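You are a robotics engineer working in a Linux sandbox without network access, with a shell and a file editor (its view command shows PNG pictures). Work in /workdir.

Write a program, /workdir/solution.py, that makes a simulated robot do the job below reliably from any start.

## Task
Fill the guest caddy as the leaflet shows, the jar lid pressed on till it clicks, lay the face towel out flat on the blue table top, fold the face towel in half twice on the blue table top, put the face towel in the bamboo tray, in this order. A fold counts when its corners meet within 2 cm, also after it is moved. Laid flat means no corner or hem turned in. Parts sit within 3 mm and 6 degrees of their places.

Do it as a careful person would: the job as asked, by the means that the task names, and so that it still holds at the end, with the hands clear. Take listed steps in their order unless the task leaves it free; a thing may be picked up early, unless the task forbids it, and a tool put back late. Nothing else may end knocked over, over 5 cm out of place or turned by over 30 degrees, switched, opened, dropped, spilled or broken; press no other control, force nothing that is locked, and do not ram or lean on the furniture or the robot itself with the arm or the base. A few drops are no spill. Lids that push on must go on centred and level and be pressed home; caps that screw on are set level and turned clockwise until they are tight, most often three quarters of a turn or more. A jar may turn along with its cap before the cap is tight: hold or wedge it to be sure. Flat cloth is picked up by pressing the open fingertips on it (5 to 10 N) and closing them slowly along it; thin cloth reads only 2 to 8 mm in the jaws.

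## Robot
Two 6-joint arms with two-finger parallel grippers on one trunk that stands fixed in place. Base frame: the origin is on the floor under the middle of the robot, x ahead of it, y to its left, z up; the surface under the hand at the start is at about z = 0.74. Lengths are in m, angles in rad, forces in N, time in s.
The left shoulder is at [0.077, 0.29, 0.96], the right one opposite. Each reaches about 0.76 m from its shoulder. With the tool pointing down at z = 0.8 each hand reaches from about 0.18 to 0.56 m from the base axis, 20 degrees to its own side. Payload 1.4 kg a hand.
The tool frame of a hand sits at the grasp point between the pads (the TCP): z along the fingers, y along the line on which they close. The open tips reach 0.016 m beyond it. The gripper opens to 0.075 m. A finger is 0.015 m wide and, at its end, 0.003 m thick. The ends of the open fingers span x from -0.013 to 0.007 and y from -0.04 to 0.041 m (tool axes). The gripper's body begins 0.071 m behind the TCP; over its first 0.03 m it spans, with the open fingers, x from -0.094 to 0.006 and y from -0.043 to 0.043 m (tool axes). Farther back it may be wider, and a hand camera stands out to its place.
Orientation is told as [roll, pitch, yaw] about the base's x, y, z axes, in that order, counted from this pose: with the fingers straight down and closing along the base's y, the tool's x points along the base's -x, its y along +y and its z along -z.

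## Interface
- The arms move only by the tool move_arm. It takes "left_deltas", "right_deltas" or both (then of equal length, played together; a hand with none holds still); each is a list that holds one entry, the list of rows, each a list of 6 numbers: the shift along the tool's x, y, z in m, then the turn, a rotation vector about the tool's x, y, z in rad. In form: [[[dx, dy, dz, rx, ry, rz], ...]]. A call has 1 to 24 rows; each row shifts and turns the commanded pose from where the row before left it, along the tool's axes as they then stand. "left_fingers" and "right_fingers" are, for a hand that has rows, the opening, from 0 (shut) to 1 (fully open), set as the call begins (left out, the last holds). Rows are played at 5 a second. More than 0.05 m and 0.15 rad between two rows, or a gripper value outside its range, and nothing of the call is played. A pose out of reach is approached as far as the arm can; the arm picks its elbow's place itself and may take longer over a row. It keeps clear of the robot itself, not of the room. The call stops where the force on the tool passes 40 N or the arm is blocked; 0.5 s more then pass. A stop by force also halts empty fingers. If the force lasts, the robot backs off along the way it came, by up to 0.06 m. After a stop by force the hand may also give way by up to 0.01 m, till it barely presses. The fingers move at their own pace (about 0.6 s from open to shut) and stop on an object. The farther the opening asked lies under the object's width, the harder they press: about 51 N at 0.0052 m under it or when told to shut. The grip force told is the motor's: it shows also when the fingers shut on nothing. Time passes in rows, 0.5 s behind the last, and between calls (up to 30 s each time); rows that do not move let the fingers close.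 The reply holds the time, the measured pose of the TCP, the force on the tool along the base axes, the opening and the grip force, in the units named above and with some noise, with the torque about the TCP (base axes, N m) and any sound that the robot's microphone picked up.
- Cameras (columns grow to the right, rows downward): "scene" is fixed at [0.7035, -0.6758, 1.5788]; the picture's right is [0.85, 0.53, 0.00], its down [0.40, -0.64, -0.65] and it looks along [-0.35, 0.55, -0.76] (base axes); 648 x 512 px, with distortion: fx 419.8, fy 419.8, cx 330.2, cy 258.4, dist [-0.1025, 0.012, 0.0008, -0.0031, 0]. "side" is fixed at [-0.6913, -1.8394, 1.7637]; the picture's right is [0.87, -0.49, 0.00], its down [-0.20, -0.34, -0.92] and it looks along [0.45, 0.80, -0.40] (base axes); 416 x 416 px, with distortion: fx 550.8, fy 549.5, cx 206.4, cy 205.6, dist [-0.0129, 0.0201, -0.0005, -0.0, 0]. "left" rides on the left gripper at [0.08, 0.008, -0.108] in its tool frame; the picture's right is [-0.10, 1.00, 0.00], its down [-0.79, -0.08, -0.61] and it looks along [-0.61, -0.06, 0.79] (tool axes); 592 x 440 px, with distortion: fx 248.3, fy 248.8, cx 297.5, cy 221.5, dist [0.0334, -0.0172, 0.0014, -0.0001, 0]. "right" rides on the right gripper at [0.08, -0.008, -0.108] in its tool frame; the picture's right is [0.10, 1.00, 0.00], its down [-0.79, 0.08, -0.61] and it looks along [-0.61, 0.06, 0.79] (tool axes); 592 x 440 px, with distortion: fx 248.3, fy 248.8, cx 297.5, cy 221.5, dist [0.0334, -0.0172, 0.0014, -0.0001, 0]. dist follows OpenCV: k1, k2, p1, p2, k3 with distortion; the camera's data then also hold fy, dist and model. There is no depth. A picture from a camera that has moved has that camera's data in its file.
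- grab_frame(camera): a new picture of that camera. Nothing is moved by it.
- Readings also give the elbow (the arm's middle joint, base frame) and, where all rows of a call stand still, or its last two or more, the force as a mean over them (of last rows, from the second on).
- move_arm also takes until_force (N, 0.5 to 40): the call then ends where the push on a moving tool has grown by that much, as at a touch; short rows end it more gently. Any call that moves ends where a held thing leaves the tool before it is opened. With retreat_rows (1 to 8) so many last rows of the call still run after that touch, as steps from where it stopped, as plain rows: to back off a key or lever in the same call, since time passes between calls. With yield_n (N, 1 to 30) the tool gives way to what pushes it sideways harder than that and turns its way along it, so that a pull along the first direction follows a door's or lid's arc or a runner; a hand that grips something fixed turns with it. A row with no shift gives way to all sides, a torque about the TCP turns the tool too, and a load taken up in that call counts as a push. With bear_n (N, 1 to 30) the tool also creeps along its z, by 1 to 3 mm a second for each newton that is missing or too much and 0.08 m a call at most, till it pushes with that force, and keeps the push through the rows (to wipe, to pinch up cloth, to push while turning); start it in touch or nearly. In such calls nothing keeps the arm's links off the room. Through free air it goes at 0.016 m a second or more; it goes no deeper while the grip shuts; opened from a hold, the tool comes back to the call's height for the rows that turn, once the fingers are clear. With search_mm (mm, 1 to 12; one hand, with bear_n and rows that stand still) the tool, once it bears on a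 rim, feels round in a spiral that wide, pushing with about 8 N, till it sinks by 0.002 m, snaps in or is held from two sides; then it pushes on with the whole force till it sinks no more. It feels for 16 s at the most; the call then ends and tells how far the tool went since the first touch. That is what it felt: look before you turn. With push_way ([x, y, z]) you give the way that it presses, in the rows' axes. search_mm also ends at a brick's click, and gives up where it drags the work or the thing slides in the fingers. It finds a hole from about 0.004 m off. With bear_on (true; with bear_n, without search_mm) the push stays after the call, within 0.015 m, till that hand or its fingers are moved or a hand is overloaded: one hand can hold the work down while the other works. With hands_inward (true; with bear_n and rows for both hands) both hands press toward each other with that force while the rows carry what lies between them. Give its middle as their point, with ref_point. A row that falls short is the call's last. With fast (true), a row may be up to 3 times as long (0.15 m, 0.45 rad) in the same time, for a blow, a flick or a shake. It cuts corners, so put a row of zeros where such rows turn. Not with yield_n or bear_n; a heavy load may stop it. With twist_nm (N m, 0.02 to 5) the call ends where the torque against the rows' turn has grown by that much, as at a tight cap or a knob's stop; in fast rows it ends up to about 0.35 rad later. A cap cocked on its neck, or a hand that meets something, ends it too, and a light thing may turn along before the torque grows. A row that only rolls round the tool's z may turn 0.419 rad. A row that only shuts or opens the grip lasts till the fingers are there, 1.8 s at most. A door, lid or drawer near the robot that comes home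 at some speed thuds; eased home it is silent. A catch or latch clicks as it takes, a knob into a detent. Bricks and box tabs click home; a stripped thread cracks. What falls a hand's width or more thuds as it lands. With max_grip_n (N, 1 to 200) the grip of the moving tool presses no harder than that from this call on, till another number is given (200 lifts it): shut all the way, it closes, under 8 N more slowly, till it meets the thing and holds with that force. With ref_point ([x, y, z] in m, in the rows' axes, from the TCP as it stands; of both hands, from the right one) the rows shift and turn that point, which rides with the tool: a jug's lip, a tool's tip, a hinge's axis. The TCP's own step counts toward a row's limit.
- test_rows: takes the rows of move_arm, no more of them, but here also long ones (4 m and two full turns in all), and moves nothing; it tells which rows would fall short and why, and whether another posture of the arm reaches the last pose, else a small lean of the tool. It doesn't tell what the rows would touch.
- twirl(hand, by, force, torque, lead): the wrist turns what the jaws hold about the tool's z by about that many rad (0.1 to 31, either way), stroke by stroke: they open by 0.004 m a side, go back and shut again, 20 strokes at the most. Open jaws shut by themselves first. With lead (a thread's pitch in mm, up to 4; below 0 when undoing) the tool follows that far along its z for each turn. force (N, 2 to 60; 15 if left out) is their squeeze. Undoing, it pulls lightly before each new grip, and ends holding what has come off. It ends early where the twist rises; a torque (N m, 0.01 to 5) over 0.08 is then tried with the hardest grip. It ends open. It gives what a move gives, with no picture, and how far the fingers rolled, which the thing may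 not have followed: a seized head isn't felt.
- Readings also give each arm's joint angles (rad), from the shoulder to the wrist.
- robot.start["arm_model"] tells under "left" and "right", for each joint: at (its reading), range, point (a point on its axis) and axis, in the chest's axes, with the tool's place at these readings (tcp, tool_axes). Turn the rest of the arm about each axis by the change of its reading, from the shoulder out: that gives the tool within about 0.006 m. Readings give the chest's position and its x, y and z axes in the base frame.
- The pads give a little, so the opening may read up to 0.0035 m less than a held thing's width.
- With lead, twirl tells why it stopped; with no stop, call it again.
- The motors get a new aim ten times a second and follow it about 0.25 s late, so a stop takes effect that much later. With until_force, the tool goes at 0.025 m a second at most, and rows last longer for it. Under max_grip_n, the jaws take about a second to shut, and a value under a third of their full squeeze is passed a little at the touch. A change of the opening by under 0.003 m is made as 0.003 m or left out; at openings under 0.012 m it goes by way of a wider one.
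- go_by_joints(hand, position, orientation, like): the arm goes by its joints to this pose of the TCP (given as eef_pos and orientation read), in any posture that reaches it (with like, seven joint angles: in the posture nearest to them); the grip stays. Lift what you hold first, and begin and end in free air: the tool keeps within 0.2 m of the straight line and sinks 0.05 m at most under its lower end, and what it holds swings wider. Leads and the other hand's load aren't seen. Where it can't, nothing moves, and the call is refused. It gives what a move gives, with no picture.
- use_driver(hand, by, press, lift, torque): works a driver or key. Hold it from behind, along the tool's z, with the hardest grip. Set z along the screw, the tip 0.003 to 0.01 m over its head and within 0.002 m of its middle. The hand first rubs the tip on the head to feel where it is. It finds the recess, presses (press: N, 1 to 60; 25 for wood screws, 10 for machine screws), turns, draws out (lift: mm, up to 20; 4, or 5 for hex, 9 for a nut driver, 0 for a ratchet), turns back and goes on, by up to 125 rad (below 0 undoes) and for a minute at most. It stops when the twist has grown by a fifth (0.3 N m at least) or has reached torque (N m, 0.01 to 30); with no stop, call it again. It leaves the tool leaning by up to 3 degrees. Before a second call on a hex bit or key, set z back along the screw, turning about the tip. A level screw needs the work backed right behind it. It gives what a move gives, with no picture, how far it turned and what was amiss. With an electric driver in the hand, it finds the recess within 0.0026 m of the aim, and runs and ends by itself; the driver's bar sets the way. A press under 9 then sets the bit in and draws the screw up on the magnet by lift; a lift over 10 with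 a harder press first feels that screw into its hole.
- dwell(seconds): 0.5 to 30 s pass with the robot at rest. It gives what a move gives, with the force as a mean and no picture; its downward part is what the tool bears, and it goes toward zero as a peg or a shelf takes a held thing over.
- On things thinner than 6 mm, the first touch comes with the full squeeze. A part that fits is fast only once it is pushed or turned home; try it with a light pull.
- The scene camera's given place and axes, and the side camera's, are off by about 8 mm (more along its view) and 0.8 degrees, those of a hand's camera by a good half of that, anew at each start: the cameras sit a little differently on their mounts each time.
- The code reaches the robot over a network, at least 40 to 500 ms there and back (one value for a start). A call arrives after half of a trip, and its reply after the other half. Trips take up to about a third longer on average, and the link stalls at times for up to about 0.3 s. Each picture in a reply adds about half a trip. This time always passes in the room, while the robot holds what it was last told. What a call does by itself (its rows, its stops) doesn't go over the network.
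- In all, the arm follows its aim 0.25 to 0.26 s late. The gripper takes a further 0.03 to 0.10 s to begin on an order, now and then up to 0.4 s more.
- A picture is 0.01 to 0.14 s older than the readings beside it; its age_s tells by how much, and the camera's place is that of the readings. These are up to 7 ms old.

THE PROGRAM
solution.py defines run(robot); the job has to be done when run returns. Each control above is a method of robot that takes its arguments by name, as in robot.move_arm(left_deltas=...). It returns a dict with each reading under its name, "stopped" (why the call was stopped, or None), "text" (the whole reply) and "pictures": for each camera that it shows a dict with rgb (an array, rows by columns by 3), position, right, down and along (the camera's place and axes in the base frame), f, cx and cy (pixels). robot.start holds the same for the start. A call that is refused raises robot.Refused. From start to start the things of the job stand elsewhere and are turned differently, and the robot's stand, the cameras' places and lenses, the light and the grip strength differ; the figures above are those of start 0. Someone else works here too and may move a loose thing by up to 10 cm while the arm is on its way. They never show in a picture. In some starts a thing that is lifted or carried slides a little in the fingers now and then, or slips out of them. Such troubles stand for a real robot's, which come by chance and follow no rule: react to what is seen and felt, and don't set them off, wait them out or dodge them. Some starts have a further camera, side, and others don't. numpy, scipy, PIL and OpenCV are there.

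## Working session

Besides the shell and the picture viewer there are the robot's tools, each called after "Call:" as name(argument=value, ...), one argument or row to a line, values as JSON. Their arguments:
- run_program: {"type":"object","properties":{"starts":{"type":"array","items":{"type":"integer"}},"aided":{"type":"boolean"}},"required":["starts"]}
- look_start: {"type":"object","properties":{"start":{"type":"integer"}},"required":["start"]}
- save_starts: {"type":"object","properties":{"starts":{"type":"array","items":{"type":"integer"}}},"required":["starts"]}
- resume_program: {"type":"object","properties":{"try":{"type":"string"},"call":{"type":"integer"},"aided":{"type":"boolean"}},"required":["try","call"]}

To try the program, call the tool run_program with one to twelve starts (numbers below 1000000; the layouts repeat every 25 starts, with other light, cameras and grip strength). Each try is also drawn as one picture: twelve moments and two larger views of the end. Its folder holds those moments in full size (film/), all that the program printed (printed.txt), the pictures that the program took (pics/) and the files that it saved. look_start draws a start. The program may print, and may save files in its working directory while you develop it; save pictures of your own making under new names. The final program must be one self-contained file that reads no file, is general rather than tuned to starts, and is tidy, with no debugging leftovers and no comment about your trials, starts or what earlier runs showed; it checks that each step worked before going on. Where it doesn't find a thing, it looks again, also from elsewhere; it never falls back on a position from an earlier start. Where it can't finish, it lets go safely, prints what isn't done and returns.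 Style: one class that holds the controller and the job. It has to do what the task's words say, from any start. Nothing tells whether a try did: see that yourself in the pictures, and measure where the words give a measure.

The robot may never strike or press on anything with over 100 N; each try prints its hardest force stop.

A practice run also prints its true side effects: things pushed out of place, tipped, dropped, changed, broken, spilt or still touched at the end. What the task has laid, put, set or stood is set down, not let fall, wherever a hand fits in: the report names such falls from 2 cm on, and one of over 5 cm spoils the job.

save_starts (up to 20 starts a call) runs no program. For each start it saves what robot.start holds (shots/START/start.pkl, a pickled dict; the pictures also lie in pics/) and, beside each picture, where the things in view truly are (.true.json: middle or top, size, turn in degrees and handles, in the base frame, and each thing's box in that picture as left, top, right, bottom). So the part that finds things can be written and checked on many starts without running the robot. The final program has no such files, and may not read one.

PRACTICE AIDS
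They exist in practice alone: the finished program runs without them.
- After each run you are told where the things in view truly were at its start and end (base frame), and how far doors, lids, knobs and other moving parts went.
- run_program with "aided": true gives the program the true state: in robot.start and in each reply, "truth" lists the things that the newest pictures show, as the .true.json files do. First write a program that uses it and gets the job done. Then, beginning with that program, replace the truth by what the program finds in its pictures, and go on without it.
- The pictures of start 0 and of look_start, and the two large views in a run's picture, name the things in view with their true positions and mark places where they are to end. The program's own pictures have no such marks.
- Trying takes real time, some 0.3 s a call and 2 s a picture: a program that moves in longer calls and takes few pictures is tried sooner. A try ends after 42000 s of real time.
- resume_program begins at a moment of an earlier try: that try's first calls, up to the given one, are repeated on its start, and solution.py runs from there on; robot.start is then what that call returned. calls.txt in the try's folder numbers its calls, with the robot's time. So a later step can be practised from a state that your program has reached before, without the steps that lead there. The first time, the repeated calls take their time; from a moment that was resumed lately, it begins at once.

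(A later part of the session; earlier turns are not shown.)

```bash
cd /workdir/dev && cat > e1.py <<'E'
import re,glob,ast,sys,numpy as np
N=np.linalg.norm; R=[]
for d in sorted(sum((glob.glob('/workdir/runs/%s_start*'%r) for r in sys.argv[1:]),[])):
    s=d.split('/')[-1].replace('_start','_'); c=None; wait=False; row=None
    for l in open(d+'/log.txt'):
        m=re.match(r'\[(\d+) \d+\] (\S+) (\[\[.*?\]\]) open (\S+) .*wide (\d+) \[(.*?)\] (.*)',l)
        if 'STEP f1' in l:
            k=np.argsort(np.arctan2(*(c-c.mean(0))[:,1::-1].T)); o=np.roll(k,-np.argmin(c[k,:2]@[1,-1]))
        if m: c=np.array(ast.literal_eval(m[3]),float)
        if m and m[2]=='f1.end' and float(m[4])<.62:
            BL,BR,TR,TL=c[o,:2]; u=BL+TL-BR-TR; u/=N(u); a=np.array([u[1],-u[0]]); r=[(TL-BL)@a,(TR-BR)@a,(TL-BL)@u,(TR-BR)@u]; wait=True; row=None
        if wait and 'see_towel neat' in l:
            wait=False; g=re.search(r'neat (\[.*?\]).*sides (\[.*?\]) missing (\[.*?\]) misfit (\d+) rag (\[.*?\]|)',l)
            if g:
                S=eval(g[2]); row=[max(np.hypot(r[0],r[2]),np.hypot(r[1],r[3])),'%-8s a %3d %3d s %3d %3d | depth L %d R %d long %d %d miss %s fit %s rag %s %s'%(s,*r,S[3],S[1],S[0],S[2],eval(g[3])[2:],g[4],eval(g[5])[1:] if g[5] else '','OK' if '1' in g[1] else '--')]; R.append(row)
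        if m and m[2]=='f2.end' and row: row[1]+=' w%s'%m[5]; row=None
for x,t in sorted(R): print('%3d'%x,t)
E
python e1.py 055 056 057
```

```text
  5 056_182  a   3   3 s   3   5 | depth L 148 R 144 long 290 293 miss [6, 7] fit 5 rag [7, 9] OK w24
  6 056_315  a   4   5 s  -1  -3 | depth L 145 R 149 long 294 297 miss [6, 8] fit 7 rag [6, 8] OK w88
  6 056_326  a   2   5 s  -1  -3 | depth L 149 R 144 long 296 300 miss [5, 5] fit 6 rag [4, 7] OK w26
  7 056_290  a   4   6 s  -3  -1 | depth L 150 R 142 long 297 296 miss [5, 7] fit 6 rag [6, 8] OK w29
  7 055_170  a   4   6 s  -3  -1 | depth L 148 R 147 long 291 298 miss [7, 4] fit 5 rag [9, 6] OK w29
  7 056_306  a   6   0 s  -2  -2 | depth L 147 R 148 long 298 297 miss [6, 7] fit 5 rag [6, 8] OK w27
  7 056_182  a   6   6 s   1   0 | depth L 140 R 148 long 294 295 miss [5, 6] fit 8 rag [7, 7] OK w16
  7 055_276  a   4   5 s   2   4 | depth L 141 R 153 long 297 298 miss [6, 4] fit 4 rag [11, 6] OK w21
  7 055_251  a   5   6 s   1   3 | depth L 148 R 149 long 298 298 miss [7, 3] fit 5 rag [9, 5] OK w31
  7 056_184  a   3   7 s   4   1 | depth L 141 R 150 long 294 298 miss [7, 6] fit 5 rag [9, 8] OK w19
  8 057_415  a   6   2 s   0   7 | depth L 141 R 151 long 300 298 miss [2, 2] fit 7 rag [5, 4] OK w211
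  8 057_390  a   7   3 s  -1   1 | depth L 144 R 148 long 298 294 miss [7, 5] fit 5 rag [8, 8] OK w25
  8 057_381  a   7   5 s  -3  -2 | depth L 150 R 147 long 296 297 miss [4, 5] fit 4 rag [5, 6] OK w28
  8 055_251  a   7   4 s  -2  -2 | depth L 148 R 141 long 301 294 miss [6, 4] fit 11 rag [7, 6] OK w19
  8 056_290  a   7   7 s  -4  -4 | depth L 149 R 140 long 302 297 miss [6, 4] fit 6 rag [7, 5] OK w22
  8 056_315  a   8   8 s   0   3 | depth L 141 R 148 long 302 297 miss [6, 6] fit 8 rag [8, 7] OK w25
  9 056_182  a   7   9 s   2   0 | depth L 145 R 149 long 297 298 miss [4, 4] fit 8 rag [5, 6] OK w17
  9 056_178  a   6   8 s   1   3 | depth L 146 R 141 long 294 294 miss [3, 6] fit 7 rag [3, 7] OK w22
  9 057_221  a  -6   8 s   0   3 | depth L 146 R 147 long 294 295 miss [8, 6] fit 7 rag [9, 7] OK w38
  9 056_189  a   6   7 s   4   5 | depth L 145 R 148 long 290 295 miss [11, 6] fit 8 rag [13, 7] OK w27
  9 056_189  a   7   6 s   5   5 | depth L 147 R 146 long 295 298 miss [8, 7] fit 6 rag [11, 8] OK w29
  9 055_155  a   6   8 s   6   5 | depth L 141 R 150 long 298 296 miss [11, 6] fit 8 rag [15, 7] OK w218
 10 056_306  a   9   6 s  -2   2 | depth L 146 R 150 long 297 298 miss [6, 7] fit 6 rag [6, 12] OK w24
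 10 057_365  a   5  10 s  -2   0 | depth L 142 R 148 long 301 300 miss [8, 5] fit 12 rag [9, 7] OK w25
 10 057_365  a  -2   6 s   4   8 | depth L 148 R 151 long 297 301 miss [5, 9] fit 6 rag [9, 9] OK w34
 10 057_406  a   6   8 s   6   7 | depth L 148 R 147 long 297 299 miss [10, 6] fit 7 rag [15, 8] OK w36
 10 056_301  a  10   3 s   0  -1 | depth L 148 R 150 long 292 296 miss [5, 5] fit 5 rag [6, 6] OK w24
 11 057_426  a   5  10 s   3   4 | depth L 144 R 148 long 297 299 miss [10, 6] fit 7 rag [12, 7] OK w30
 11 055_276  a   3   7 s   4   8 | depth L 149 R 150 long 292 301 miss [10, 6] fit 7 rag [16, 8] OK w25
 11 055_172  a   6   8 s   8   7 | depth L 146 R 146 long 290 300 miss [11, 5] fit 8 rag [14, 7] OK w20
 11 057_351  a   9   9 s  -7   0 | depth L 146 R 142 long 302 290 miss [8, 7] fit 8 rag [9, 11] OK w28
 11 057_406  a   9  10 s   3   4 | depth L 137 R 152 long 302 295 miss [3, 2] fit 5 rag [9, 4] OK w33
 11 055_169  a   1  11 s   7   4 | depth L 146 R 141 long 295 292 miss [15, 7] fit 17 rag [36, 8] --
 12 055_170  a   8   9 s   2   7 | depth L 144 R 148 long 298 295 miss [11, 4] fit 8 rag [15, 5] OK w21
 12 056_315  a   4   3 s -10  -5 | depth L 144 R 149 long 298 299 miss [6, 5] fit 7 rag [7, 8] OK w28
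 12 057_415  a   3  10 s   4   4 | depth L 146 R 144 long 301 296 miss [10, 7] fit 9 rag [12, 9] OK w301
 12 057_221  a   4  10 s   5   6 | depth L 142 R 145 long 292 294 miss [12, 6] fit 9 rag [15, 7] OK w299
 12 056_326  a   3  11 s   4   4 | depth L 147 R 148 long 293 301 miss [10, 7] fit 7 rag [13, 8] OK w25
 12 056_290  a   1  12 s   3   3 | depth L 149 R 147 long 295 298 miss [9, 8] fit 7 rag [9, 10] OK w28
 12 057_426  a   4  12 s   1   3 | depth L 145 R 146 long 298 298 miss [7, 4] fit 5 rag [11, 7] OK w25
 12 055_240  a   7  10 s   3   7 | depth L 143 R 153 long 305 301 miss [10, 4] fit 8 rag [15, 6] OK w302
 13 056_306  a  10   0 s  -8  -6 | depth L 150 R 146 long 297 296 miss [8, 8] fit 7 rag [8, 13] OK w15
 13 056_306  a   4  -7 s -10 -11 | depth L 148 R 142 long 297 302 miss [6, 13] fit 9 rag [7, 19] --
 15 055_153  a  14   4 s   5  -1 | depth L 144 R 144 long 301 295 miss [8, 2] fit 6 rag [8, 4] OK w29
 16 055_155  a -12   7 s  11   9 | depth L 145 R 143 long 291 301 miss [8, 12] fit 8 rag [14, 16] --
 16 055_169  a -13   5 s   9   6 | depth L 144 R 149 long 289 295 miss [6, 9] fit 7 rag [8, 14] OK w31
 16 055_281  a  16   5 s   4   5 | depth L 147 R 148 long 302 299 miss [11, 9] fit 8 rag [14, 13] OK w31
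 16 056_186  a   8  -5 s -12 -15 | depth L 145 R 147 long 296 303 miss [9, 10] fit 7 rag [10, 15] OK w19
 17 056_290  a  17   9 s   0   0 | depth L 145 R 144 long 296 297 miss [8, 8] fit 12 rag [10, 11] OK w21
 19 057_376  a   4  14 s  13  12 | depth L 142 R 143 long 295 302 miss [13, 10] fit 10 rag [27, 9] --
 19 055_281  a -11   7 s  15  14 | depth L 141 R 149 long 294 307 miss [12, 9] fit 9 rag [22, 14] --
 19 057_356  a  16   7 s -10 -12 | depth L 146 R 144 long 298 300 miss [8, 9] fit 7 rag [8, 23] --
 19 057_351  a   3  15 s  10  12 | depth L 143 R 139 long 294 298 miss [12, 8] fit 9 rag [24, 9] --
 20 056_189  a -15   0 s -13  -5 | depth L 141 R 149 long 294 299 miss [9, 5] fit 6 rag [10, 5] OK w23
 21 057_401  a  21   7 s   0   0 | depth L 144 R 148 long 297 294 miss [5, 7] fit 9 rag [7, 11] OK w24
 21 055_265  a -15  11 s  14  12 | depth L 138 R 150 long 297 301 miss [11, 13] fit 10 rag [20, 22] --
 21 057_426  a  17   7 s  11   8 | depth L 144 R 145 long 292 303 miss [11, 6] fit 7 rag [17, 7] --
 21 056_331  a  19  10 s  -9 -11 | depth L 145 R 146 long 299 300 miss [5, 7] fit 7 rag [5, 15] OK w21
 22 056_301  a   9 -13 s -19 -18 | depth L 148 R 134 long 294 306 miss [14, 16] fit 12 rag [25, 25] --
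 23 056_331  a  20   4 s -11  -8 | depth L 145 R 145 long 298 300 miss [7, 10] fit 7 rag [6, 23] --
 23 055_256  a -15  11 s  17  17 | depth L 136 R 150 long 299 305 miss [15, 14] fit 12 rag [30, 24] --
 26 056_331  a  21   9 s -14 -11 | depth L 146 R 145 long 304 299 miss [6, 10] fit 8 rag [8, 30] --
 26 057_415  a   2  23 s   9  11 | depth L 143 R 143 long 297 299 miss [8, 7] fit 9 rag [20, 8] --
 33 057_376  a   7  31 s  12   9 | depth L 141 R 150 long 295 298 miss [9, 6] fit 11 rag [25, 8] --
 34 056_184  a  22  10 s  25  12 | depth L 145 R 144 long 296 300 miss [8, 4] fit 7 rag [17, 5] --
 47 057_431  a  41   6 s -22 -24 | depth L 165 R 140 long 305 297 miss [8, 12] fit 11 rag [10, 8] OK w45
 50 057_356  a  42   5 s -26 -31 | depth L 164 R 143 long 306 300 miss [9, 13] fit 12 rag [8, 9] OK w57
 51 057_431  a  42  -7 s -28 -29 | depth L 156 R 136 long 310 298 miss [12, 13] fit 12 rag [13, 27] --
```

```bash
cd /workdir/dev && cat > e2.py <<'E'
from lib import *
import re
ims=[]
for r in ['057_start381','057_start365','057_start406','056_start306','056_start182','057_start415']:
    L=open('/workdir/runs/%s/log.txt'%r).read(); 
    m=re.search(r'\[(\d+) \d+\] f2.c2',L); k=int(m[1]); w=re.search(r'f2.end .*wide (\d+)',L[m.start():])[1]
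    D=pickle.load(open('/workdir/runs/%s/log.pkl'%r,'rb'))
    n=next(j for j in range(k,k+5) if D['calls'][j][1].get('camera')=='right')
    im=cv2.imdecode(D['calls'][n][2]['pictures']['right']['rgb'],1)[...,::-1].copy(); cv2.putText(im,r[2:]+' w'+w,(5,20),0,.6,(0,0,255),2); ims.append(im); del D
cv2.imwrite('/workdir/view/a.png',np.vstack([np.hstack(ims[:3]),np.hstack(ims[3:])]))
E
python e2.py
```

```text
(no output)
```

View /workdir/view/a.png

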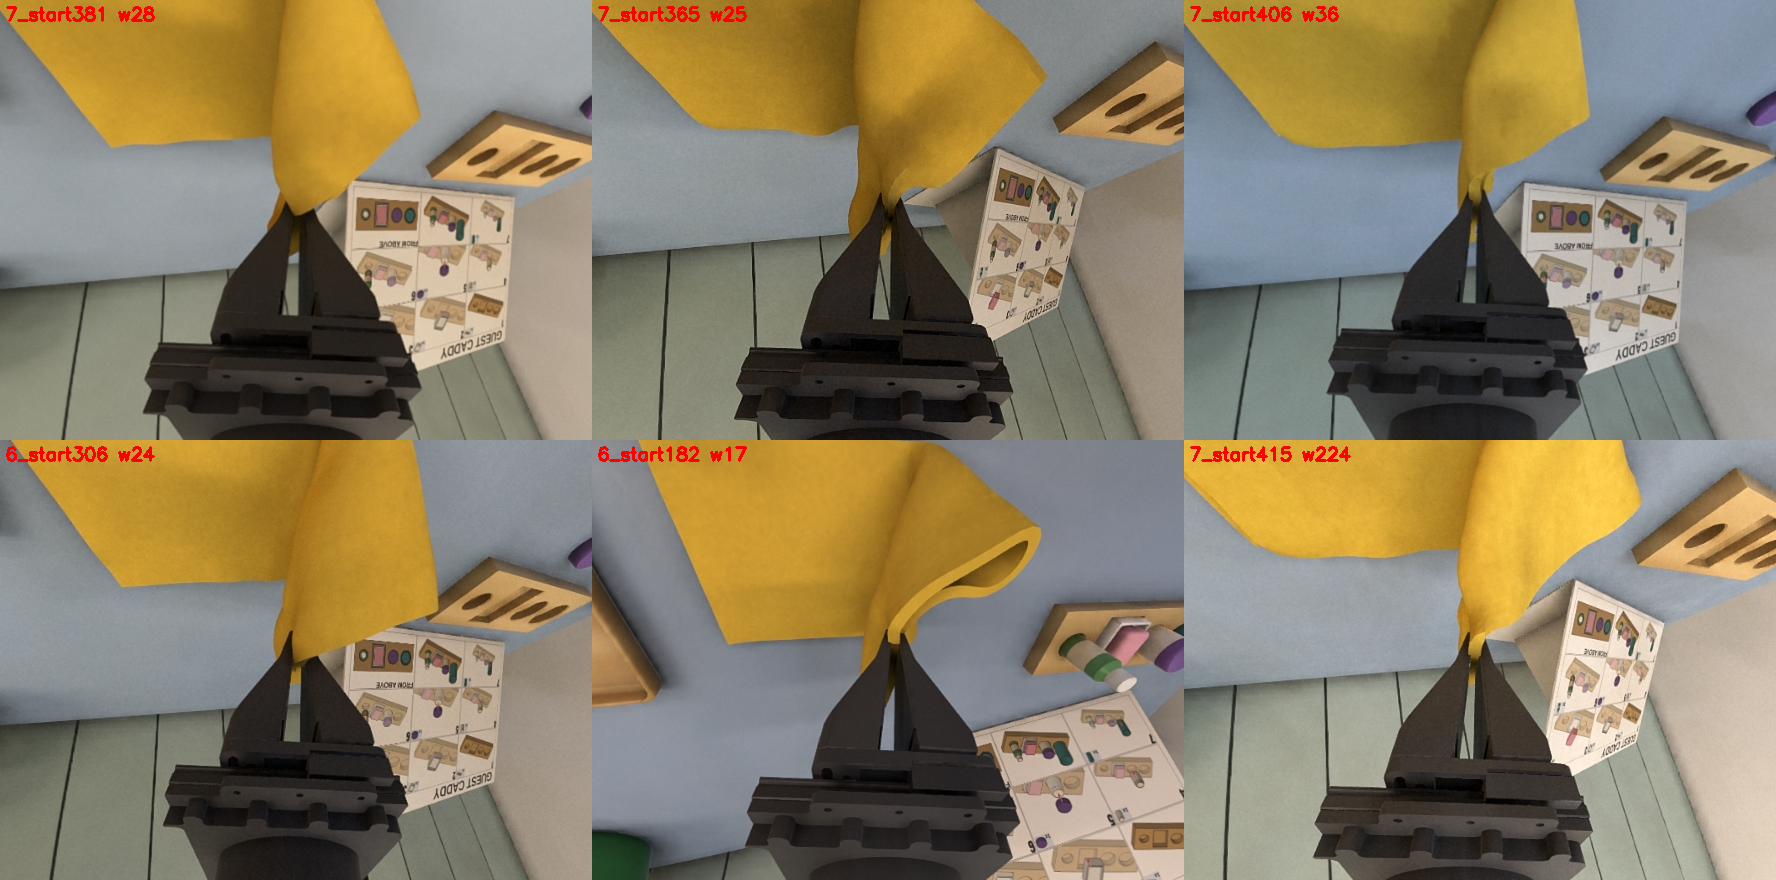

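```bash
cd /workdir/dev && cat > t_ev.py <<'E'
# every step on the folded towel: offsets (far side, open side, z) of BR TR TL BL before and after
import re,glob,ast,sys,numpy as np
N=np.linalg.norm
def events(*runs):
  for d in sorted(sum((glob.glob('/workdir/runs/%s_start*'%r) for r in runs),[])):
    s=d.split('/')[-1].replace('_start','_')[2:]; c=None; row=None; quad=None; o=None; var=''
    for l in open(d+'/log.txt'):
        m=re.match(r'\[(\d+) \d+\] (\S+) (\[\[.*?\]\]) open (\S+) .*wide (\d+) \[(.*?)\] (.*)',l)
        if 'see_towel neat' in l and '[[' in l: quad=np.array(eval(re.search(r'\[\[.*?\]\]',l)[0]),float)
        if 'STEP f1' in l:
            k=np.argsort(np.arctan2(*(c-c.mean(0))[:,1::-1].T)); o=np.roll(k,-np.argmin(c[k,:2]@[1,-1]))[[1,2,3,0]]
        if re.search('STEP (tray|even)',l):
            u=quad[0]-quad[1]+quad[3]-quad[2]; u/=N(u); row=dict(name=s+':'+l.split()[0][1:],c0=c[o],A=np.array([[-u[1],u[0]],u]),steps={},var='',bite='',trouble=''); 
        if 'VARIANT' in l and row: row['var']+=re.sub(r"['{}: ]|opening|shares|roll|depth|lift|move",'',l.split('VARIANT')[1].strip())
        if 'TROUBLE' in l and row: row['trouble']=l.split('TROUBLE')[1].strip()
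        if 'BITE' in l and row: row['bite']=re.search(r'BITE (\[.*?\])',l)[1]
        if m: c=np.array(ast.literal_eval(m[3]),float)
        if m and row:
            row['steps'][m[2].split('.')[-1]]=(c[o],m[6].split(',')[1].strip())
            if re.match('(tray|even).end',m[2]): yield row; row=None
def wide(c): return N(c[:,None,:2]-c[:,:2],axis=2).max()
def show(c,A,ref=None):
    L=(c[:,:2]-c[0,:2])@A.T
    return 'w%2d f%s o%s z%s'%(wide(c),*(','.join('%3d'%x for x in v) for v in (L[1:,0],L[1:,1],c[1:,2]-743)))
if __name__=='__main__':
  for r in events(*sys.argv[1:]):
    e=r['steps']['end'][0]
    if wide(r['c0'])<40 and r['trouble'].endswith('layer of the towel') and 'n' not in r['steps']:
        print('%-10s'%r['name'],show(r['c0'],r['A']),'->',show(e,r['A']),'BR',((e[0,:2]-r['c0'][0,:2])@r['A'].T).round().astype(int),r['var'])
E
python t_ev.py 055 056
```

```text
5_172:327  w20 f -7, -8, -5 o  8, -3, 16 z  3,  9, 22 -> w20 f -8, -7,-11 o  8, -4, 15 z  3,  5, 24 BR [7 2] (0.0,),0.066,0.34
5_251:379  w18 f -4,-13, -4 o -2, -7,  9 z  5,  8, 18 -> w17 f -5,-11, -4 o -1,-12,  2 z  5,  5, 21 BR [3 5] (0.0,),0.058,0.42
5_251:421  w15 f -5,-10, -3 o  0,-11,  0 z  5,  5, 21 -> w33 f -8,-16, -6 o  0,-29,-20 z  4, 23, 30 BR [ 9 -9] (0.0,),0.066,0.34
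5_276:350  w20 f -4,  0,  5 o  4,  0, 19 z  8, 13, 31 -> w11 f -5, -1,  0 o  1, -4,  5 z  9,  9, 26 BR [15 -1] (0.0,),0.058,0.42
5_276:364  w11 f -5, -1,  0 o  1, -4,  5 z  9,  9, 26 -> w12 f -5, -1, -1 o  1, -9,  0 z 11, 14, 27 BR [14 -3] (0.0,),0.058,0.42
5_276:398  w17 f  2,  5,  1 o  2,-14,-13 z 10,  3, 25 -> w17 f  2,  3,  0 o -1,-16,-16 z  8,  1, 20 BR [ 7 -3] (0.7,0.42,0.0),0.058,0.42
5_281:187  w30 f -4, -8, -1 o  5,-23,  6 z  2,  0, 20 -> w11 f -2, -1,  1 o  4, -6,  1 z  5,  3, 29 BR [ 2 -9] (0.7,0.42,0.0),0.066,0.34
5_281:265  w22 f -8,  0, 13 o -6, 10,  0 z  2, 11, 36 -> w26 f -3,  7, 19 o -9,  0,  2 z  7, 12, 39 BR [  4 -24] (0.0,),0.066,0.34
5_281:283  w26 f -5,  6, 19 o -8, -1, -1 z  7, 12, 39 -> w29 f -7, 14, 21 o -3,-22, -4 z  4,  4, 27 BR [ 11 -27] (0.0,),0.066,0.34
6_182:304  w17 f -9, -7,  0 o  0, -4, 11 z  5, 11, 18 -> w11 f -6,-10, -6 o -1, -4,  5 z  6, 12, 18 BR [4 4] (0.052,0.45,0.026)
6_182:322  w11 f -6,-10, -6 o -1, -4,  5 z  6, 12, 18 -> w51 f -3, -5,  0 o 51, 39, 40 z  9, 19, 34 BR [ -3 -35] (0.052,0.45,0.026)
6_182:766  w24 f -4,  0, -2 o  7, -8, 16 z  7, 14, 23 -> w27 f -3, 11,  5 o  7, -6, 20 z  9, 15, 23 BR [  1 -18] (0.052,0.45,0.026)
6_184:433  w19 f -7, -8, -4 o  3,  0, 18 z  5, 10, 21 -> w 9 f -6, -6, -7 o  1, -1,  5 z  5, 11, 21 BR [ 6 15] (0.052,0.45,0.026)
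6_186:284  w19 f  4,  3, 11 o-13,-18, -8 z  5, 15, 19 -> w19 f  5,  0,  5 o-11,-19,-12 z  5, 13, 18 BR [ 9 11] (0.052,0.45,0.026)
6_189:219  w27 f -7,  0,  3 o  5,-11, 15 z  1, 23, 21 -> w21 f -8, -1, -1 o  6, -7, 13 z  0, 18, 21 BR [4 2] (0.054,0.43,0.034)
6_189:585  w29 f -6,-10,  0 o  5, -8, 19 z  1,  6, 23 -> w53 f 41, 40, 51 o-14,-32,-14 z  1,  0, 28 BR [-51  18] (0.054,0.43,0.034)
6_290:394  w29 f -6, -5, -2 o -1, -9, 19 z  5, 16, 18 -> w17 f -5, -5, -3 o -2, -8,  8 z  6, 14, 18 BR [ 3 -4] (0.052,0.45,0.026)
6_290:412  w17 f -5, -6, -3 o -2, -8,  8 z  6, 14, 18 -> w12 f -4, -5, -2 o -2, -5,  6 z  6, 13, 18 BR [-1  0] (0.052,0.45,0.026)
6_290:563  w27 f-11, -7, -1 o  7, -5, 21 z  2, 10, 18 -> w33 f-11, -9, -2 o  6, -5, 27 z  2,  6, 20 BR [ 6 12] (0.054,0.43,0.034)
6_290:580  w33 f-11, -9, -2 o  6, -5, 27 z  2,  6, 20 -> w46 f-11,  2,  1 o  6,  0, 45 z  2, 10, 20 BR [ -1 -26] (0.054,0.43,0.034)
6_290:726  w22 f -7, -4,  4 o -4, -8, 11 z  5, 16, 24 -> w15 f -2, -1,  4 o -4,-11,  2 z  5, 12, 18 BR [2 1] (0.052,0.45,0.026)
6_301:90   w24 f -3,  7,  7 o -1,-19,  5 z  6, 22, 22 -> w23 f -2,  5,  6 o -2,-19,  3 z  6, 18, 23 BR [ 7 -6] (0.052,0.45,0.026)
6_301:108  w23 f -2,  4,  6 o -2,-20,  2 z  6, 18, 23 -> w21 f -1,  8, 10 o -1,-19,  0 z  6, 17, 22 BR [ 0 -5] (0.052,0.45,0.026)
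6_301:124  w21 f -1,  8, 10 o -1,-19,  0 z  6, 17, 22 -> w19 f -2,  6, 10 o -1,-18,  0 z  6, 17, 23 BR [ 4 -7] (0.052,0.45,0.026)
6_301:140  w19 f -2,  5,  9 o -1,-18, -1 z  6, 17, 23 -> w19 f -1,  5, 12 o -2,-18,  0 z  6, 18, 23 BR [ 2 -4] (0.052,0.45,0.026)
6_306:267  w24 f -5,-15, -9 o  2,-18, -1 z  5, 11, 24 -> w21 f -7,-10, -7 o  2,-18,-12 z  5,  9, 22 BR [5 6] (0.052,0.45,0.026)
6_306:284  w21 f -7,-10, -7 o  2,-18,-12 z  5,  9, 22 -> w16 f -7, -8, -6 o  0,-12,-15 z  5,  2, 26 BR [ 5 -6] (0.052,0.45,0.026)
6_306:300  w16 f -7, -9, -7 o  0,-12,-14 z  5,  2, 26 -> w17 f -4, -7, -4 o -1,-15,-16 z  6,  4, 24 BR [  5 -10] (0.052,0.45,0.026)
6_306:318  w17 f -4, -8, -5 o  0,-14,-16 z  6,  4, 24 -> w18 f -3, -9, -4 o -2,-14,-17 z  5,  6, 24 BR [ 1 -1] (0.054,0.43,0.034)
6_315:270  w27 f -3, -7,  2 o -2, -9, 16 z  5,  8, 19 -> w14 f -3,-10, -2 o -3, -7,  4 z  5,  9, 18 BR [9 9] (0.054,0.43,0.034)
6_315:286  w14 f -3,-10, -2 o -3, -7,  4 z  5,  9, 18 -> w37 f-21,-22,-21 o 31, 19, 26 z  4,  3, 22 BR [ 15 -42] (0.054,0.43,0.034)
6_326:502  w26 f -5, -1,  4 o -1,-19,  5 z  6,  9, 28 -> w26 f -6, -6,  1 o -2,-16,  8 z  6,  9, 26 BR [ 3 -1] (0.052,0.45,0.026)
6_326:520  w26 f -6, -6,  1 o -2,-16,  8 z  6,  9, 26 -> w20 f -4, -5,  1 o  0,-13,  5 z  5,  4, 24 BR [3 4] (0.054,0.43,0.034)
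6_326:538  w20 f -4, -5,  1 o  0,-13,  5 z  5,  4, 24 -> w18 f -2, -5,  4 o  0,-12,  2 z  5,  7, 24 BR [ 0 -4] (0.052,0.45,0.026)
6_326:554  w18 f -2, -5,  4 o  0,-12,  2 z  5,  7, 24 -> w20 f -1, -2,  2 o  0,-19, -7 z  6,  1, 21 BR [5 7] (0.054,0.43,0.034)
```

```bash
cd /workdir/dev && cat > e1.py <<'E'
from t_ev import *
for r in events('057'):
    if 'layer of' in r['trouble'] or r['bite']:
        c=r['steps'].get('n',r['steps'].get('see',(r['c0'],)))[0]; e=r['steps']['end'][0]
        if wide(c)<40: print('%-10s'%r['name'],show(c,r['A']),'->',show(e,r['A']),'BR',((e[0,:2]-c[0,:2])@r['A'].T).round().astype(int),r['var'])
print()
for r in events('053','055','056'):
    if 's1' in r['steps'] and wide(r['c0'])<33:
        c=r['c0']; s=r['steps']['s1'][0]; print('%-10s'%r['name'],show(c,r['A']),'-> s1',show(s,r['A']),'BRz %2d'%(s[0,2]-743),'dBR %3d'%((s[0,:2]-c[0,:2])@r['A'][1]),r['steps']['s1'][1],'up',(r['steps']['c2'][0][:,2]>850).sum(),r['bite'],'end %d'%wide(r['steps']['end'][0]),r['var'][-16:])
E
python e1.py
```

```text
7_365:123  w25 f-12,-21,-22 o  3,-13,  8 z  1,  1, 18 -> w28 f-12,-25,-26 o  6,-10, 11 z  0,  3, 13 BR [ 3 10] D0.5
7_365:151  w28 f-11,-22,-27 o  2,-12,  9 z  2,  3, 14 -> w28 f -8,-20,-26 o  2, -9, 11 z  2,  1, 16 BR [ 0 11] E0.5
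7_365:219  w29 f-11,-19,-28 o  0,-11,  7 z  2,  3, 16 -> w22 f -8,-14,-21 o  2,-12,  5 z  1,  2, 17 BR [4 5] B0.8
7_365:283  w27 f-10,-13,-27 o -1,-16,  0 z  2,  5, 21 -> w26 f-11,-13,-26 o -1,-13, -2 z  2,  2, 18 BR [3 4] B0.8
7_365:344  w30 f-13,-20,-30 o  0,-16,  1 z  6,  8, 20 -> w37 f-13,-24,-22 o  0,-12, 24 z  2,  0, 15 BR [-3 14] D0.5
7_365:412  w37 f -3,  7,-28 o-13,-26,-17 z  2,  0, 15 -> w95 f-14,  3,  7 o 41, 78, 95 z  5,  5,  5 BR [160  44] A0.5
7_381:118  w25 f -4, -9,  0 o -3,-12, 11 z  5, 11, 21 -> w22 f -1, -7, -3 o -2, -8, 14 z  6, 13, 19 BR [-1 17] E0.5
7_390:337  w26 f -3,-10,  3 o  3, -4, 18 z  5, 10, 28 -> w31 f -2,-11,  4 o  2, -1, 25 z  5, 10, 22 BR [ 4 -7] D0.8
7_390:402  w29 f -4,-13, -2 o  0, -5, 22 z  5, 10, 22 -> w28 f -2, -9, -1 o  1, -7, 19 z  5, 10, 21 BR [-5 12] E0.5
7_390:470  w28 f -3, -8, -4 o  0, -9, 18 z  5, 10, 21 -> w27 f -1, -3, -1 o  0,-12, 14 z  6, 10, 23 BR [-2  8] C0.5
7_390:545  w29 f -1, -6,  3 o  0,-10, 16 z  6,  9, 24 -> w29 f -1, -5,  2 o  1, -5, 22 z  6, 10, 23 BR [ 0 20] D0.5

3_143:373  w20 f -9, -6, -6 o  4,  2, 20 z  5, 11, 20 -> s1 w12 f-12, -8, -4 o  1,  3,  9 z 17, 31, 33 BRz 14 dBR   6 8.9 up 4  end 11 
5_170:241  w20 f -9,-16,-10 o  7,  0, 17 z  1,  9, 22 -> s1 w19 f-11, -9,-19 o -6,-13,  2 z 10, 15, 40 BRz 10 dBR  32 8.9 up 4 [47, 54] end 18 0.0,),0.066,0.34
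5_172:341  w20 f -9, -7,-12 o  8, -5, 14 z  3,  5, 24 -> s1 w16 f-12, -9,-15 o  4,  0,  5 z 19, 16, 38 BRz 13 dBR  34 10.6 up 4 [52, 54] end 22 0.0,),0.066,0.34
5_276:202  w24 f -8, -8,-10 o  8,  3, 22 z  1, 10, 21 -> s1 w20 f-10,-16,-18 o  0,  4,  8 z 10, 29, 33 BRz 15 dBR  20 8.6 up 4 [38, 51] end 26 ,0.0),0.058,0.42
5_276:380  w12 f -5, -3, -1 o  3, -9,  0 z 11, 14, 27 -> s1 w 9 f -3, -1, -1 o  6,  2,  9 z 12, 13, 41 BRz  5 dBR   3 8.8 up 4 [36, 57] end 17 0.0,),0.058,0.42
5_281:219  w31 f -3, -6,  1 o  4,-27, -6 z  4,  0, 25 -> s1 w12 f -3, -4,  6 o  3, -1,  3 z  3,  7, 33 BRz  0 dBR   0 9.2 up 2 [37, 53] end 27 0.0,),0.058,0.42
5_281:242  w27 f -5,  4, 17 o  5, 25, 22 z  4, 11, 35 -> s1 w24 f -9, -6, 10 o -7, 10,  9 z 14, 10, 32 BRz -1 dBR  18 10.7 up 4 [32, 51] end 22 ,0.0),0.058,0.42
6_178:379  w21 f-10,-20,-14 o  0, -4, 16 z  7, 14, 25 -> s1 w19 f-10,-18,-15 o -2, -4,  1 z 19, 32, 32 BRz 12 dBR   6 8.0 up 4 [21, 58] end 26 .052,0.45,0.026)
6_182:322  w11 f -6,-10, -6 o -1, -4,  5 z  6, 12, 18 -> s1 w12 f -5,-12, -7 o  0,  0,  7 z 18, 24, 35 BRz 11 dBR   0 7.6 up 4 [21, 59] end 51 .052,0.45,0.026)
6_182:565  w16 f -6, -3,  0 o  0, -2, 13 z  5, 13, 20 -> s1 w12 f -8,-10, -6 o  0,  5, 10 z 12, 30, 34 BRz  8 dBR  -2 8.0 up 4 [18, 57] end 14 .052,0.45,0.026)
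6_184:450  w 9 f -6, -6, -7 o  1, -1,  5 z  5, 11, 21 -> s1 w10 f -6,-10, -7 o  1,  2,  3 z  9, 26, 43 BRz  2 dBR   9 8.4 up 4 [26, 57] end 15 .054,0.43,0.034)
6_186:300  w19 f  5,  0,  5 o-11,-19,-12 z  5, 13, 18 -> s1 w14 f  7,  2,  4 o-12, -7, -3 z  7, 29, 33 BRz  0 dBR   9 8.1 up 3 [30, 56] end 218 .054,0.43,0.034)
6_189:235  w21 f -8, -1, -1 o  5, -7, 13 z  0, 18, 21 -> s1 w11 f -9, -8, -2 o  2,  5, 11 z  6, 37, 34 BRz 10 dBR  -1 8.4 up 4 [24, 55] end 16 .052,0.45,0.026)
6_189:585  w29 f -6,-10,  0 o  5, -8, 19 z  1,  6, 23 -> s1 w19 f -8,-18, -6 o  5,  3,  8 z  1, 10, 30 BRz  3 dBR   9 7.8 up 3 [31, 54] end 53 .054,0.43,0.034)
6_290:251  w21 f -9, -6,  6 o  3, -2, 14 z  1, 13, 19 -> s1 w17 f -9, -9,  3 o  2,  3, 13 z  3, 26, 33 BRz  0 dBR  -1 8.4 up 3 [20, 53] end 145 .052,0.45,0.026)
6_290:432  w12 f -4, -5, -2 o -2, -5,  6 z  6, 13, 18 -> s1 w10 f -7, -9, -4 o  1,  4,  9 z 20, 30, 37 BRz 10 dBR  -1 8.6 up 4 [21, 57] end 16 .052,0.45,0.026)
6_306:497  w15 f  1,-13, -2 o -5, -5,  5 z  5, 17, 20 -> s1 w16 f -1,-16, -8 o  3, -1,  4 z 14, 28, 31 BRz -1 dBR   5 7.7 up 4 [22, 56] end 63 .052,0.45,0.026)
6_315:286  w14 f -3,-10, -2 o -3, -7,  4 z  5,  9, 18 -> s1 w12 f -6,-12, -6 o  1,  0,  9 z 18, 22, 36 BRz 12 dBR   0 7.6 up 4 [23, 50] end 37 .054,0.43,0.034)
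6_326:132  w25 f-10, -8,-11 o  6,-10, 14 z  0, 10, 18 -> s1 w23 f-14, -6,-21 o -1,  1,  7 z 10, 31, 24 BRz 13 dBR   6 8.6 up 4 [31, 52] end 24 .054,0.43,0.034)
6_331:281  w21 f-12, -9,  4 o -9,-13,  3 z  6, 11, 23 -> s1 w20 f-14,-12,  0 o -3,  1, 12 z 22, 35, 30 BRz  4 dBR  -4 8.4 up 4 [24, 56] end 18 .052,0.45,0.026)
```

```bash
cd /workdir/runs && for r in 046 048 050 051 052 053 054; do f=$(ls -d ${r}_* | head -1)/solution.py; echo "== $r"; grep -n -E "self\.(scoop|edge_spot)\(" $f | cut -c1-150; done; sed -n '/    def scoop/,/def fold_once/p' ../dev/src_050/70_towel.py | head -40; cd ../dev; python e3.py 048 049 050 051 052 | cut -c1-150; for r in 040 041 042 043 044; do echo "== $r"; sed -n '/^def resumed/,$p' ../runs/${r}_start1/solution.py | grep -v b64decode | grep -i -E "roll|opening|scoop" | cut -c1-200 | head -6; done
```

```text
== 046
1815:        spot = self.scoop(corner, left, norm(half[2] - half[1]) / 2 - 0.005, 2, *grip)
1845:        spot = self.scoop(corner, left, far, 4, 0.052, 0.45, 0.45, 0.026)
== 048
1833:        spot = self.edge_spot(half[3], -left, -ahead, far, -roll, opening)
1834:        beside = (self.scoop(spot, -left, 2, opening, depth) @ ahead) * ahead
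1862:        spot = self.edge_spot(quarter[2], left, turned_left(left), far, roll, opening)
1863:        beside = self.scoop(spot, left, 4, opening, depth) @ turned_left(left)
== 050
2121:        spot = self.edge_spot(half[3], -left, -ahead, far, -roll, opening)
2122:        beside = (self.scoop(spot, -left, 2, opening, depth) @ ahead - 0.004) * ahead
2150:        spot = self.edge_spot(quarter[2], left, turned_left(left), far, roll, opening)
2151:        beside = self.scoop(spot, left, 4, opening, depth) @ turned_left(left)
== 051
2226:        spot = self.edge_spot(half[3], -left, -ahead, far, -roll, opening)
2227:        beside = (self.scoop(spot, -left, 2, opening, depth) @ ahead - 0.004) * ahead
2255:        spot = self.edge_spot(quarter[2], left, turned_left(left), far, roll, opening)
2256:        beside = self.scoop(spot, left, 4, opening, depth) @ turned_left(left)
== 052
2261:        spot = self.edge_spot(half[3], -left, -ahead, far, -roll, opening)
2262:        beside = (self.scoop(spot, -left, 2, opening, depth) @ ahead - 0.004) * ahead
2290:        spot = self.edge_spot(quarter[2], left, turned_left(left), far, roll, opening)
2291:        beside = self.scoop(spot, left, 4, opening, depth) @ turned_left(left)
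== 053
2274:        spot = self.edge_spot(half[3], -left, -ahead, far, -roll, opening)
2275:        beside = (self.scoop(spot, -left, 2, opening, depth) @ ahead + 0.001) * ahead
2303:        spot = self.edge_spot(quarter[2], left, turned_left(left), far, roll, opening)
2304:        beside = self.scoop(spot, left, 4, opening, depth) @ turned_left(left)
== 054
2274:        spot = self.edge_spot(half[3], -left, -ahead, far, -roll, opening)
2275:        beside = (self.scoop(spot, -left, 2, opening, depth) @ ahead + 0.001) * ahead
2303:        spot = self.edge_spot(quarter[2], left, turned_left(left), far, roll, opening)
2304:        beside = self.scoop(spot, left, 4, opening, depth) @ turned_left(left)
    def scoop(self, spot, inward, layers, opening, depth):
        """The right hand takes all layers at an edge: the hand leans, and its lower finger slides
        along the table and so deep under the edge as the fingers shut.  Gives the way from the
        spot's corner to the fingers."""
        hand, thickness = "right", LAYER * layers
        self.sight({hand: spot}, partial(square_corner, z=TABLE + thickness / 2 + 0.002), OPENING)
        p, axes = pose_of(spot)
        upper = np.sign(spot.attitude[2]) * axes[:, 1]
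        self.press_on({hand: (p + at(-0.007 * inward, 0.0) + opening / 2 * upper, axes)},
                      opening, 7.0, thickness + 0.004)
        shut = p + at(depth * inward, 0.8 * thickness - 0.002) + 0.002 * upper
        q = reach(self.true_arm(hand), shut, axes)[0]
        way = q + self.give(hand, q, -7.0 * UP) - self.aims[hand]
        stop = self.play({hand: self.aims[hand] + np.outer(np.linspace(0.2, 1.0, 5), way)},
                         {hand: 0.0}, max_grip_n=50.0)
        if stop or not self.holds_cloth(hand, layers):
            self.let_slip({hand: -depth * inward}, 0.8 * opening)
            raise Trouble(stop or "missed a layer of the towel")
        return self.tip(hand)[:2] - spot.corners[0].xy

    def edge_spot(self, corner, inward, along, far, roll, opening):
        """Where the right hand begins to scoop an edge, so far along it from a corner."""
        spot = self.spot("right", [Record(xy=corner, inward=unit(inward + along))],
                         at(corner + far * along, TABLE), heading(np.sign(roll) * inward) - np.pi / 2,
                         roll, opening, but=["tray"])
        if spot is None:
            raise Trouble("no way to take the towel's edge")
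        self.park("left")
        return spot

    def let_slip(self, outwards, opening=0.03):
        """Opens the fingers a little and draws them off the cloth, so far outwards and then up."""
        self.grip(dict.fromkeys(outwards, opening), rows=2)
        self.carry({hand: [self.tip(hand) + at(share * way, rise)
                           for share, rise in ((0.45, 0.003), (1.0, 0.015), (1.3, 0.06))]
                    for hand, way in outwards.items()},
                   {hand: self.attitude(hand) for hand in outwards}, 0.009)

    def withdraw(self, hands):
        """Opens the fingers and lifts the hands clear of the cloth."""
048_31 137 tray w0  14 s1 w16 z[5, 4, 23, 29] c2 w17 j 7.7 up4 c4 w23 END w19 jaws [8.8]
048_40 199 tray w0 213 s1 w211 z[0, 1, 1, 9] c2 w178 j 2.7 up0 c4 w275 END w283 jaws [3.1]
048_51 160 tray w0 225 s1 w213 z[0, 5, 5, 17] c2 w136 j 4.0 up3 c4 w145 END w246 jaws [6.1]
048_6 122 tray w0  20 s1 w23 z[2, 13, 23, 28] c2 w20 j 7.8 up4 c4 w24 END w17 jaws [8.2]
048_76 122 tray w0  24 s1 w19 z[6, 8, 24, 29] c2 w27 j 7.8 up4 c4 w29 END w13 jaws [8.4]
048_81 141 tray w0  19 s1 w12 z[10, 8, 25, 33] c2 w16 j 7.7 up4 c4 w21 END w21 jaws [8.1]
049_38 302 tray w0  16 s1 w13 z[0, 4, 24, 32] c2 w27 j 7.7 up4 c4 w12 END w12 jaws [7.9]
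052_100 383 tray w0  17 s1 w15 z[0, 6, 27, 34] c2 w83 j 6.8 up3 c4 w181 END w181 jaws [6.8]
052_101 301 tray w0  20 s1 w19 z[3, 5, 23, 34] c2 w25 j 7.8 up4 c4 w14 END w14 jaws [8.4]
052_122 281 tray w0  26 s1 w25 z[6, 6, 18, 30] c2 w35 j 7.6 up4 c4 w15 END w24 jaws [8.6]
== 040
    for k, (along, inset, press, opening, pitch, slow) in enumerate(ARGS['tests']):
        if norm(q[0] - q[1]) > norm(q[1] - q[2]): q = np.roll(q, -1 if (q[0] - q[1])[0] > 0 else 1, 0)
        if q[0][1] < q[1][1]: q = np.roll(q, 2, 0)
        if k == 0: J.travel({hand: raised(pose, 0.05)}, opening)
        J.go(hand, raised(pose, 0.03), step=0.02, opening=opening); J.settle(hand, raised(pose, 0.03), 0.0015, 2)
        if slow: J.grip({hand: 0.0}, max_grip_n=slow, rows=8); w0 = J.reading[hand + '_opening']
== 041
== 042
    for k, (along, roll, opening, pin, depth, wig, press) in enumerate(ARGS['tests']):
        if norm(q[0] - q[1]) > norm(q[1] - q[2]): q = np.roll(q, -1 if (q[0] - q[1])[0] > 0 else 1, 0)
        if q[0][1] < q[1][1]: q = np.roll(q, 2, 0)
        def P(o, far, z=0.0, side=0.0): return low_pose(edge + far * way + side * al, TABLE + z, yaw, ARGS.get('pitch', 0.0), sg * roll, max(o, 0.004))
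        if k == 0: J.travel({hand: P(opening, -0.015, 0.05)}, opening)
        J.go(hand, P(opening, -0.015, 0.015), step=0.02, opening=opening); J.settle(hand, P(opening, -0.015, 0.015))
== 043
== 044
```

```bash
cd /workdir/dev && cat > e1.py <<'E'
import re,glob,ast,sys,numpy as np,pickle
N=np.linalg.norm
for d in sorted(sum((glob.glob('/workdir/runs/%s_start*'%r) for r in sys.argv[1:]),[])):
    s=d.split('/')[-1].replace('_start','_')[2:]; c=None; row=None; D=None
    for l in open(d+'/log.txt'):
        m=re.match(r'\[(\d+) \d+\] (\S+) (\[\[.*?\]\]) open (\S+) .*wide (\d+) \[(.*?)\] (.*)',l)
        if 'STEP f1' in l:
            k=np.argsort(np.arctan2(*(c-c.mean(0))[:,1::-1].T)); o=np.roll(k,-np.argmin(c[k,:2]@[1,-1]))
        if 'STEP f2' in l:
            c0=c[o]; BL,BR,TR,TL=c0[:,:2]; u=BL+TL-BR-TR; u/=N(u); a=np.array([u[1],-u[0]]); n0=int(l[1:].split()[0]); row='%-9s sL %3d aL %3d z %2d %2d'%(s+':%d'%n0,(TL-BL)@u,(TL-BL)@a,c0[0,2]-743,c0[3,2]-743)
        if m: c=np.array(ast.literal_eval(m[3]),float)
        if row and 'near right' in l and 'seen' not in row: e=np.array(eval(re.search(r'right (\[.*?\])',l)[1])); row+=' seen %3d'%(e@u-max(BL@u,TL@u))
        if row and 'BITE' in l: row+=' bite '+re.search(r'BITE (\[.*?\]) pitch (\S+)',l).expand(r'\1 p\2')
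        if row and m and m[2]=='f2.s1': row+=' dBR %3d z %2d %2d'%((c[o][1,:2]-BR)@u,c[o][0,2]-743,c[o][3,2]-743)
        if row and m and m[2]=='f2.end':
            D=D or pickle.load(open(d+'/log.pkl','rb')); js=[round(r['right_opening']*1e3,1) for n,kw,r in D['calls'][n0:int(m[1])] if kw.get('max_grip_n')]
            L=(c[o][:,:2]-c[o][1,:2])@np.array([-a,u]).T
            print(row,'jaws',js[-1:],'w',m[5],'f',L[[2,3,0],0].round().astype(int),'o',L[[2,3,0],1].round().astype(int)); row=None
E
python e1.py 056 057
```

```text
6_178:360 sL   1 aL   6 z  0  4 seen   0 dBR   4 z  1 26 bite [33, -48] p0.45 jaws [4.8] w 22 f [-11 -21 -14] o [ 1 -4 17]
6_182:285 sL   2 aL   7 z  0 13 seen   0 dBR   9 z  2 24 bite [38, -55] p0.0 jaws [4.4] w 17 f [-9 -7 -1] o [-1 -5 11]
6_182:545 sL   1 aL   6 z  0  5 seen   0 dBR   9 z 10 20 bite [34, -56] p0.0 jaws [4.0] w 16 f [-7 -3 -1] o [ 0 -3 13]
6_182:746 sL   3 aL   3 z  0  6 seen   0 dBR  10 z 16 23 bite [36, -58] p0.0 jaws [4.0] w 24 f [-5  1 -3] o [ 7 -8 16]
6_184:416 sL   4 aL   3 z  0  5 seen   3 dBR  12 z 10 19 bite [26, -53] p0.3 jaws [3.8] w 19 f [-8 -8 -6] o [ 3  0 18]
6_186:267 sL -12 aL   8 z  0  4 seen  -1 dBR   6 z 12 20 bite [37, -48] p0.15 jaws [4.2] w 19 f [ 5  4 11] o [-14 -19  -9]
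6_189:199 sL   4 aL   6 z  0  6 seen   1 dBR   2 z  5 16 bite [43, -54] p0.0 jaws [4.9] w 27 f [-8  2  2] o [  5 -11  16]
6_189:374 sL -13 aL -15 z  1 22 seen   0 dBR   5 z  0 29 bite [40, -53] p0.0 jaws [4.6] w 23 f [-1  5 -6] o [ -5 -11   9]
6_189:566 sL   5 aL   7 z  0  4 seen   2 dBR   5 z 10 25 bite [45, -51] p0.0 jaws [4.3] w 29 f [ -7 -10  -1] o [ 5 -9 19]
6_290:232 sL   0 aL  17 z  1  3 seen   1 dBR  13 z 14 28 bite [22, -47] p0.6 jaws [4.2] w 21 f [-10  -7   5] o [ 3 -3 15]
6_290:376 sL  -3 aL   4 z  0  4 seen   0 dBR  13 z  0 18 bite [27, -45] p0.6 jaws [3.6] w 29 f [-7 -6 -2] o [ -2 -10  19]
6_290:542 sL   3 aL   1 z  0  5 seen   3 dBR  21 z  0 29 bite [25, -41] p0.6 jaws [4.2] w 28 f [-11  -8  -2] o [ 7 -6 21]
6_290:708 sL  -4 aL   7 z  0  9 seen   0 dBR  12 z  0  6 bite [28, -44] p0.6 jaws [5.1] w 22 f [-7 -5  4] o [-4 -8 11]
6_301:71  sL   0 aL  10 z  0  5 seen   0 dBR   2 z 10 18 bite [39, -50] p0.15 jaws [4.8] w 24 f [-3  9  7] o [ -2 -18   6]
6_306:248 sL  -2 aL   9 z  0  4 seen   0 dBR   6 z  6 23 bite [32, -45] p0.45 jaws [12.5] w 24 f [ -6 -15 -10] o [  2 -19  -2]
6_306:478 sL  -8 aL  10 z  0  3 seen  -2 dBR   5 z  9 16 bite [34, -46] p0.45 jaws [4.8] w 15 f [  2 -13  -3] o [-6 -6  6]
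6_306:685 sL  -2 aL   6 z  0  4 seen  -2 dBR   7 z 12 25 bite [34, -45] p0.45 jaws [4.6] w 27 f [ 0  1 -4] o [ -1 -18   8]
6_315:124 sL   0 aL   8 z  0  5 seen   0 dBR  23 z 12 38 bite [27, -41] p0.6 jaws [3.8] w 25 f [ -6 -12   1] o [  5 -10  12]
6_315:252 sL -10 aL   4 z  2 17 seen  -1 dBR  17 z 13 38 bite [21, -43] p0.45 jaws [4.6] w 28 f [-4 -7  2] o [ -2 -10  16]
6_315:461 sL  -1 aL   4 z  0  5 seen   0 dBR  18 z  0  6 bite [23, -45] p0.6 jaws [3.8] w 88 f [ -6   2 -12] o [ -3 -15  71]
6_326:112 sL   4 aL   3 z  0  5 seen  -1 dBR   5 z  3 26 bite [37, -54] p0.15 jaws [4.6] w 25 f [-11  -8 -12] o [  6 -11  14]
6_326:483 sL  -1 aL   2 z  0  8 seen   0 dBR   3 z  8 33 bite [37, -49] p0.15 jaws [4.6] w 26 f [-5 -1  4] o [ -2 -20   6]
6_331:262 sL  -9 aL  19 z  0  8 seen  -1 dBR   8 z  7 18 bite [33, -49] p0.45 jaws [5.0] w 21 f [-11  -8   4] o [-11 -14   3]
7_221:189 sL   5 aL   4 z  0  6 seen   1 jaws [2.9] w 299 f [-10   9  11] o [  8 298 292]
7_221:204 sL   6 aL   3 z  0  7 seen   0 jaws [2.7] w 300 f [-10  -2   0] o [  7 300 291]
7_221:220 sL   8 aL   2 z  0  6 seen   0 jaws [3.0] w 304 f [-9 -1  0] o [ 11 304 294]
7_221:412 sL   0 aL  -6 z  1  7 seen   1 dBR  14 z  0 20 bite [19, -43] p0.45 jaws [3.5] w 38 f [ -9 -18 -13] o [ 3 13 36]
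7_351:342 sL  -7 aL   9 z  0  0 seen  -1 dBR   4 z  7 13 bite [41, -53] p0.15 jaws [4.8] w 28 f [-10  -8   8] o [ 0 -8 15]
7_356:130 sL -26 aL  42 z  1  0 seen  -6 dBR   2 z 11  0 bite [29, -47] p0.6 jaws [3.2] w 57 f [-6 -1 26] o [-31  18  17]
7_365:101 sL  -2 aL   5 z  0  5 seen   0 dBR  28 z 18 33 bite [23, -42] p0.6 jaws [5.9] w 25 f [-12 -21 -23] o [  3 -14   7]
7_365:587 sL   4 aL  -2 z  0  4 seen   2 dBR  22 z  2 39 bite [31, -55] p0.6 jaws [4.4] w 34 f [ -8   0 -16] o [13 -8 22]
7_381:99  sL  -3 aL   7 z  0  5 seen   0 dBR   7 z 17 37 bite [34, -45] p0.45 jaws [4.9] w 28 f [ -6 -13   3] o [ -3 -11  12]
7_390:318 sL  -1 aL   7 z  0  5 seen  -2 dBR  22 z 12 31 bite [26, -38] p0.6 jaws [4.2] w 25 f [ -3 -10   3] o [ 2 -4 17]
7_401:239 sL   0 aL  21 z  0  1 seen   0 dBR   4 z  2  7 bite [39, -55] p0.15 jaws [4.3] w 24 f [-8 -6  8] o [ 0  0 18]
7_406:89  sL   6 aL   6 z  0  5 seen   0 dBR   6 z  0 24 bite [31, -47] p0.45 jaws [4.0] w 36 f [ -9 -17 -13] o [ 6 11 34]
7_406:550 sL   3 aL   9 z  2  9 seen   0 dBR   5 z  2 29 bite [30, -51] p0.3 jaws [5.3] w 33 f [-10 -12  -8] o [ 4 11 32]
7_415:101 sL   4 aL   3 z  0  6 seen   0 jaws [0.0] w 301 f [-10 -17 -11] o [  6 301 294]
7_415:117 sL   6 aL   6 z  0  5 seen   4 dBR  16 z  0 30 bite [27, -42] p0.6 jaws [4.2] w 224 f [-11 -12 -34] o [ 10   5 221]
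7_415:272 sL   0 aL   6 z  1  6 seen   0 dBR  25 z  5 31 bite [23, -46] p0.6 jaws [4.7] w 211 f [ -9 -16 -23] o [  2  -7 203]
7_426:268 sL   3 aL   5 z  0  6 seen   0 dBR   7 z 15 28 bite [34, -53] p0.15 jaws [4.8] w 30 f [-10  -7  -5] o [ 6  4 30]
7_426:511 sL   1 aL   4 z  1  7 seen  -1 dBR   4 z  3 17 bite [32, -51] p0.15 jaws [5.8] w 25 f [-12  -7  -1] o [ 4 -5 19]
7_431:124 sL -22 aL  41 z  0  0 seen  -6 dBR   8 z  2  7 bite [33, -44] p0.6 jaws [5.3] w 45 f [ -6 -20  25] o [-25 -21 -23]
```

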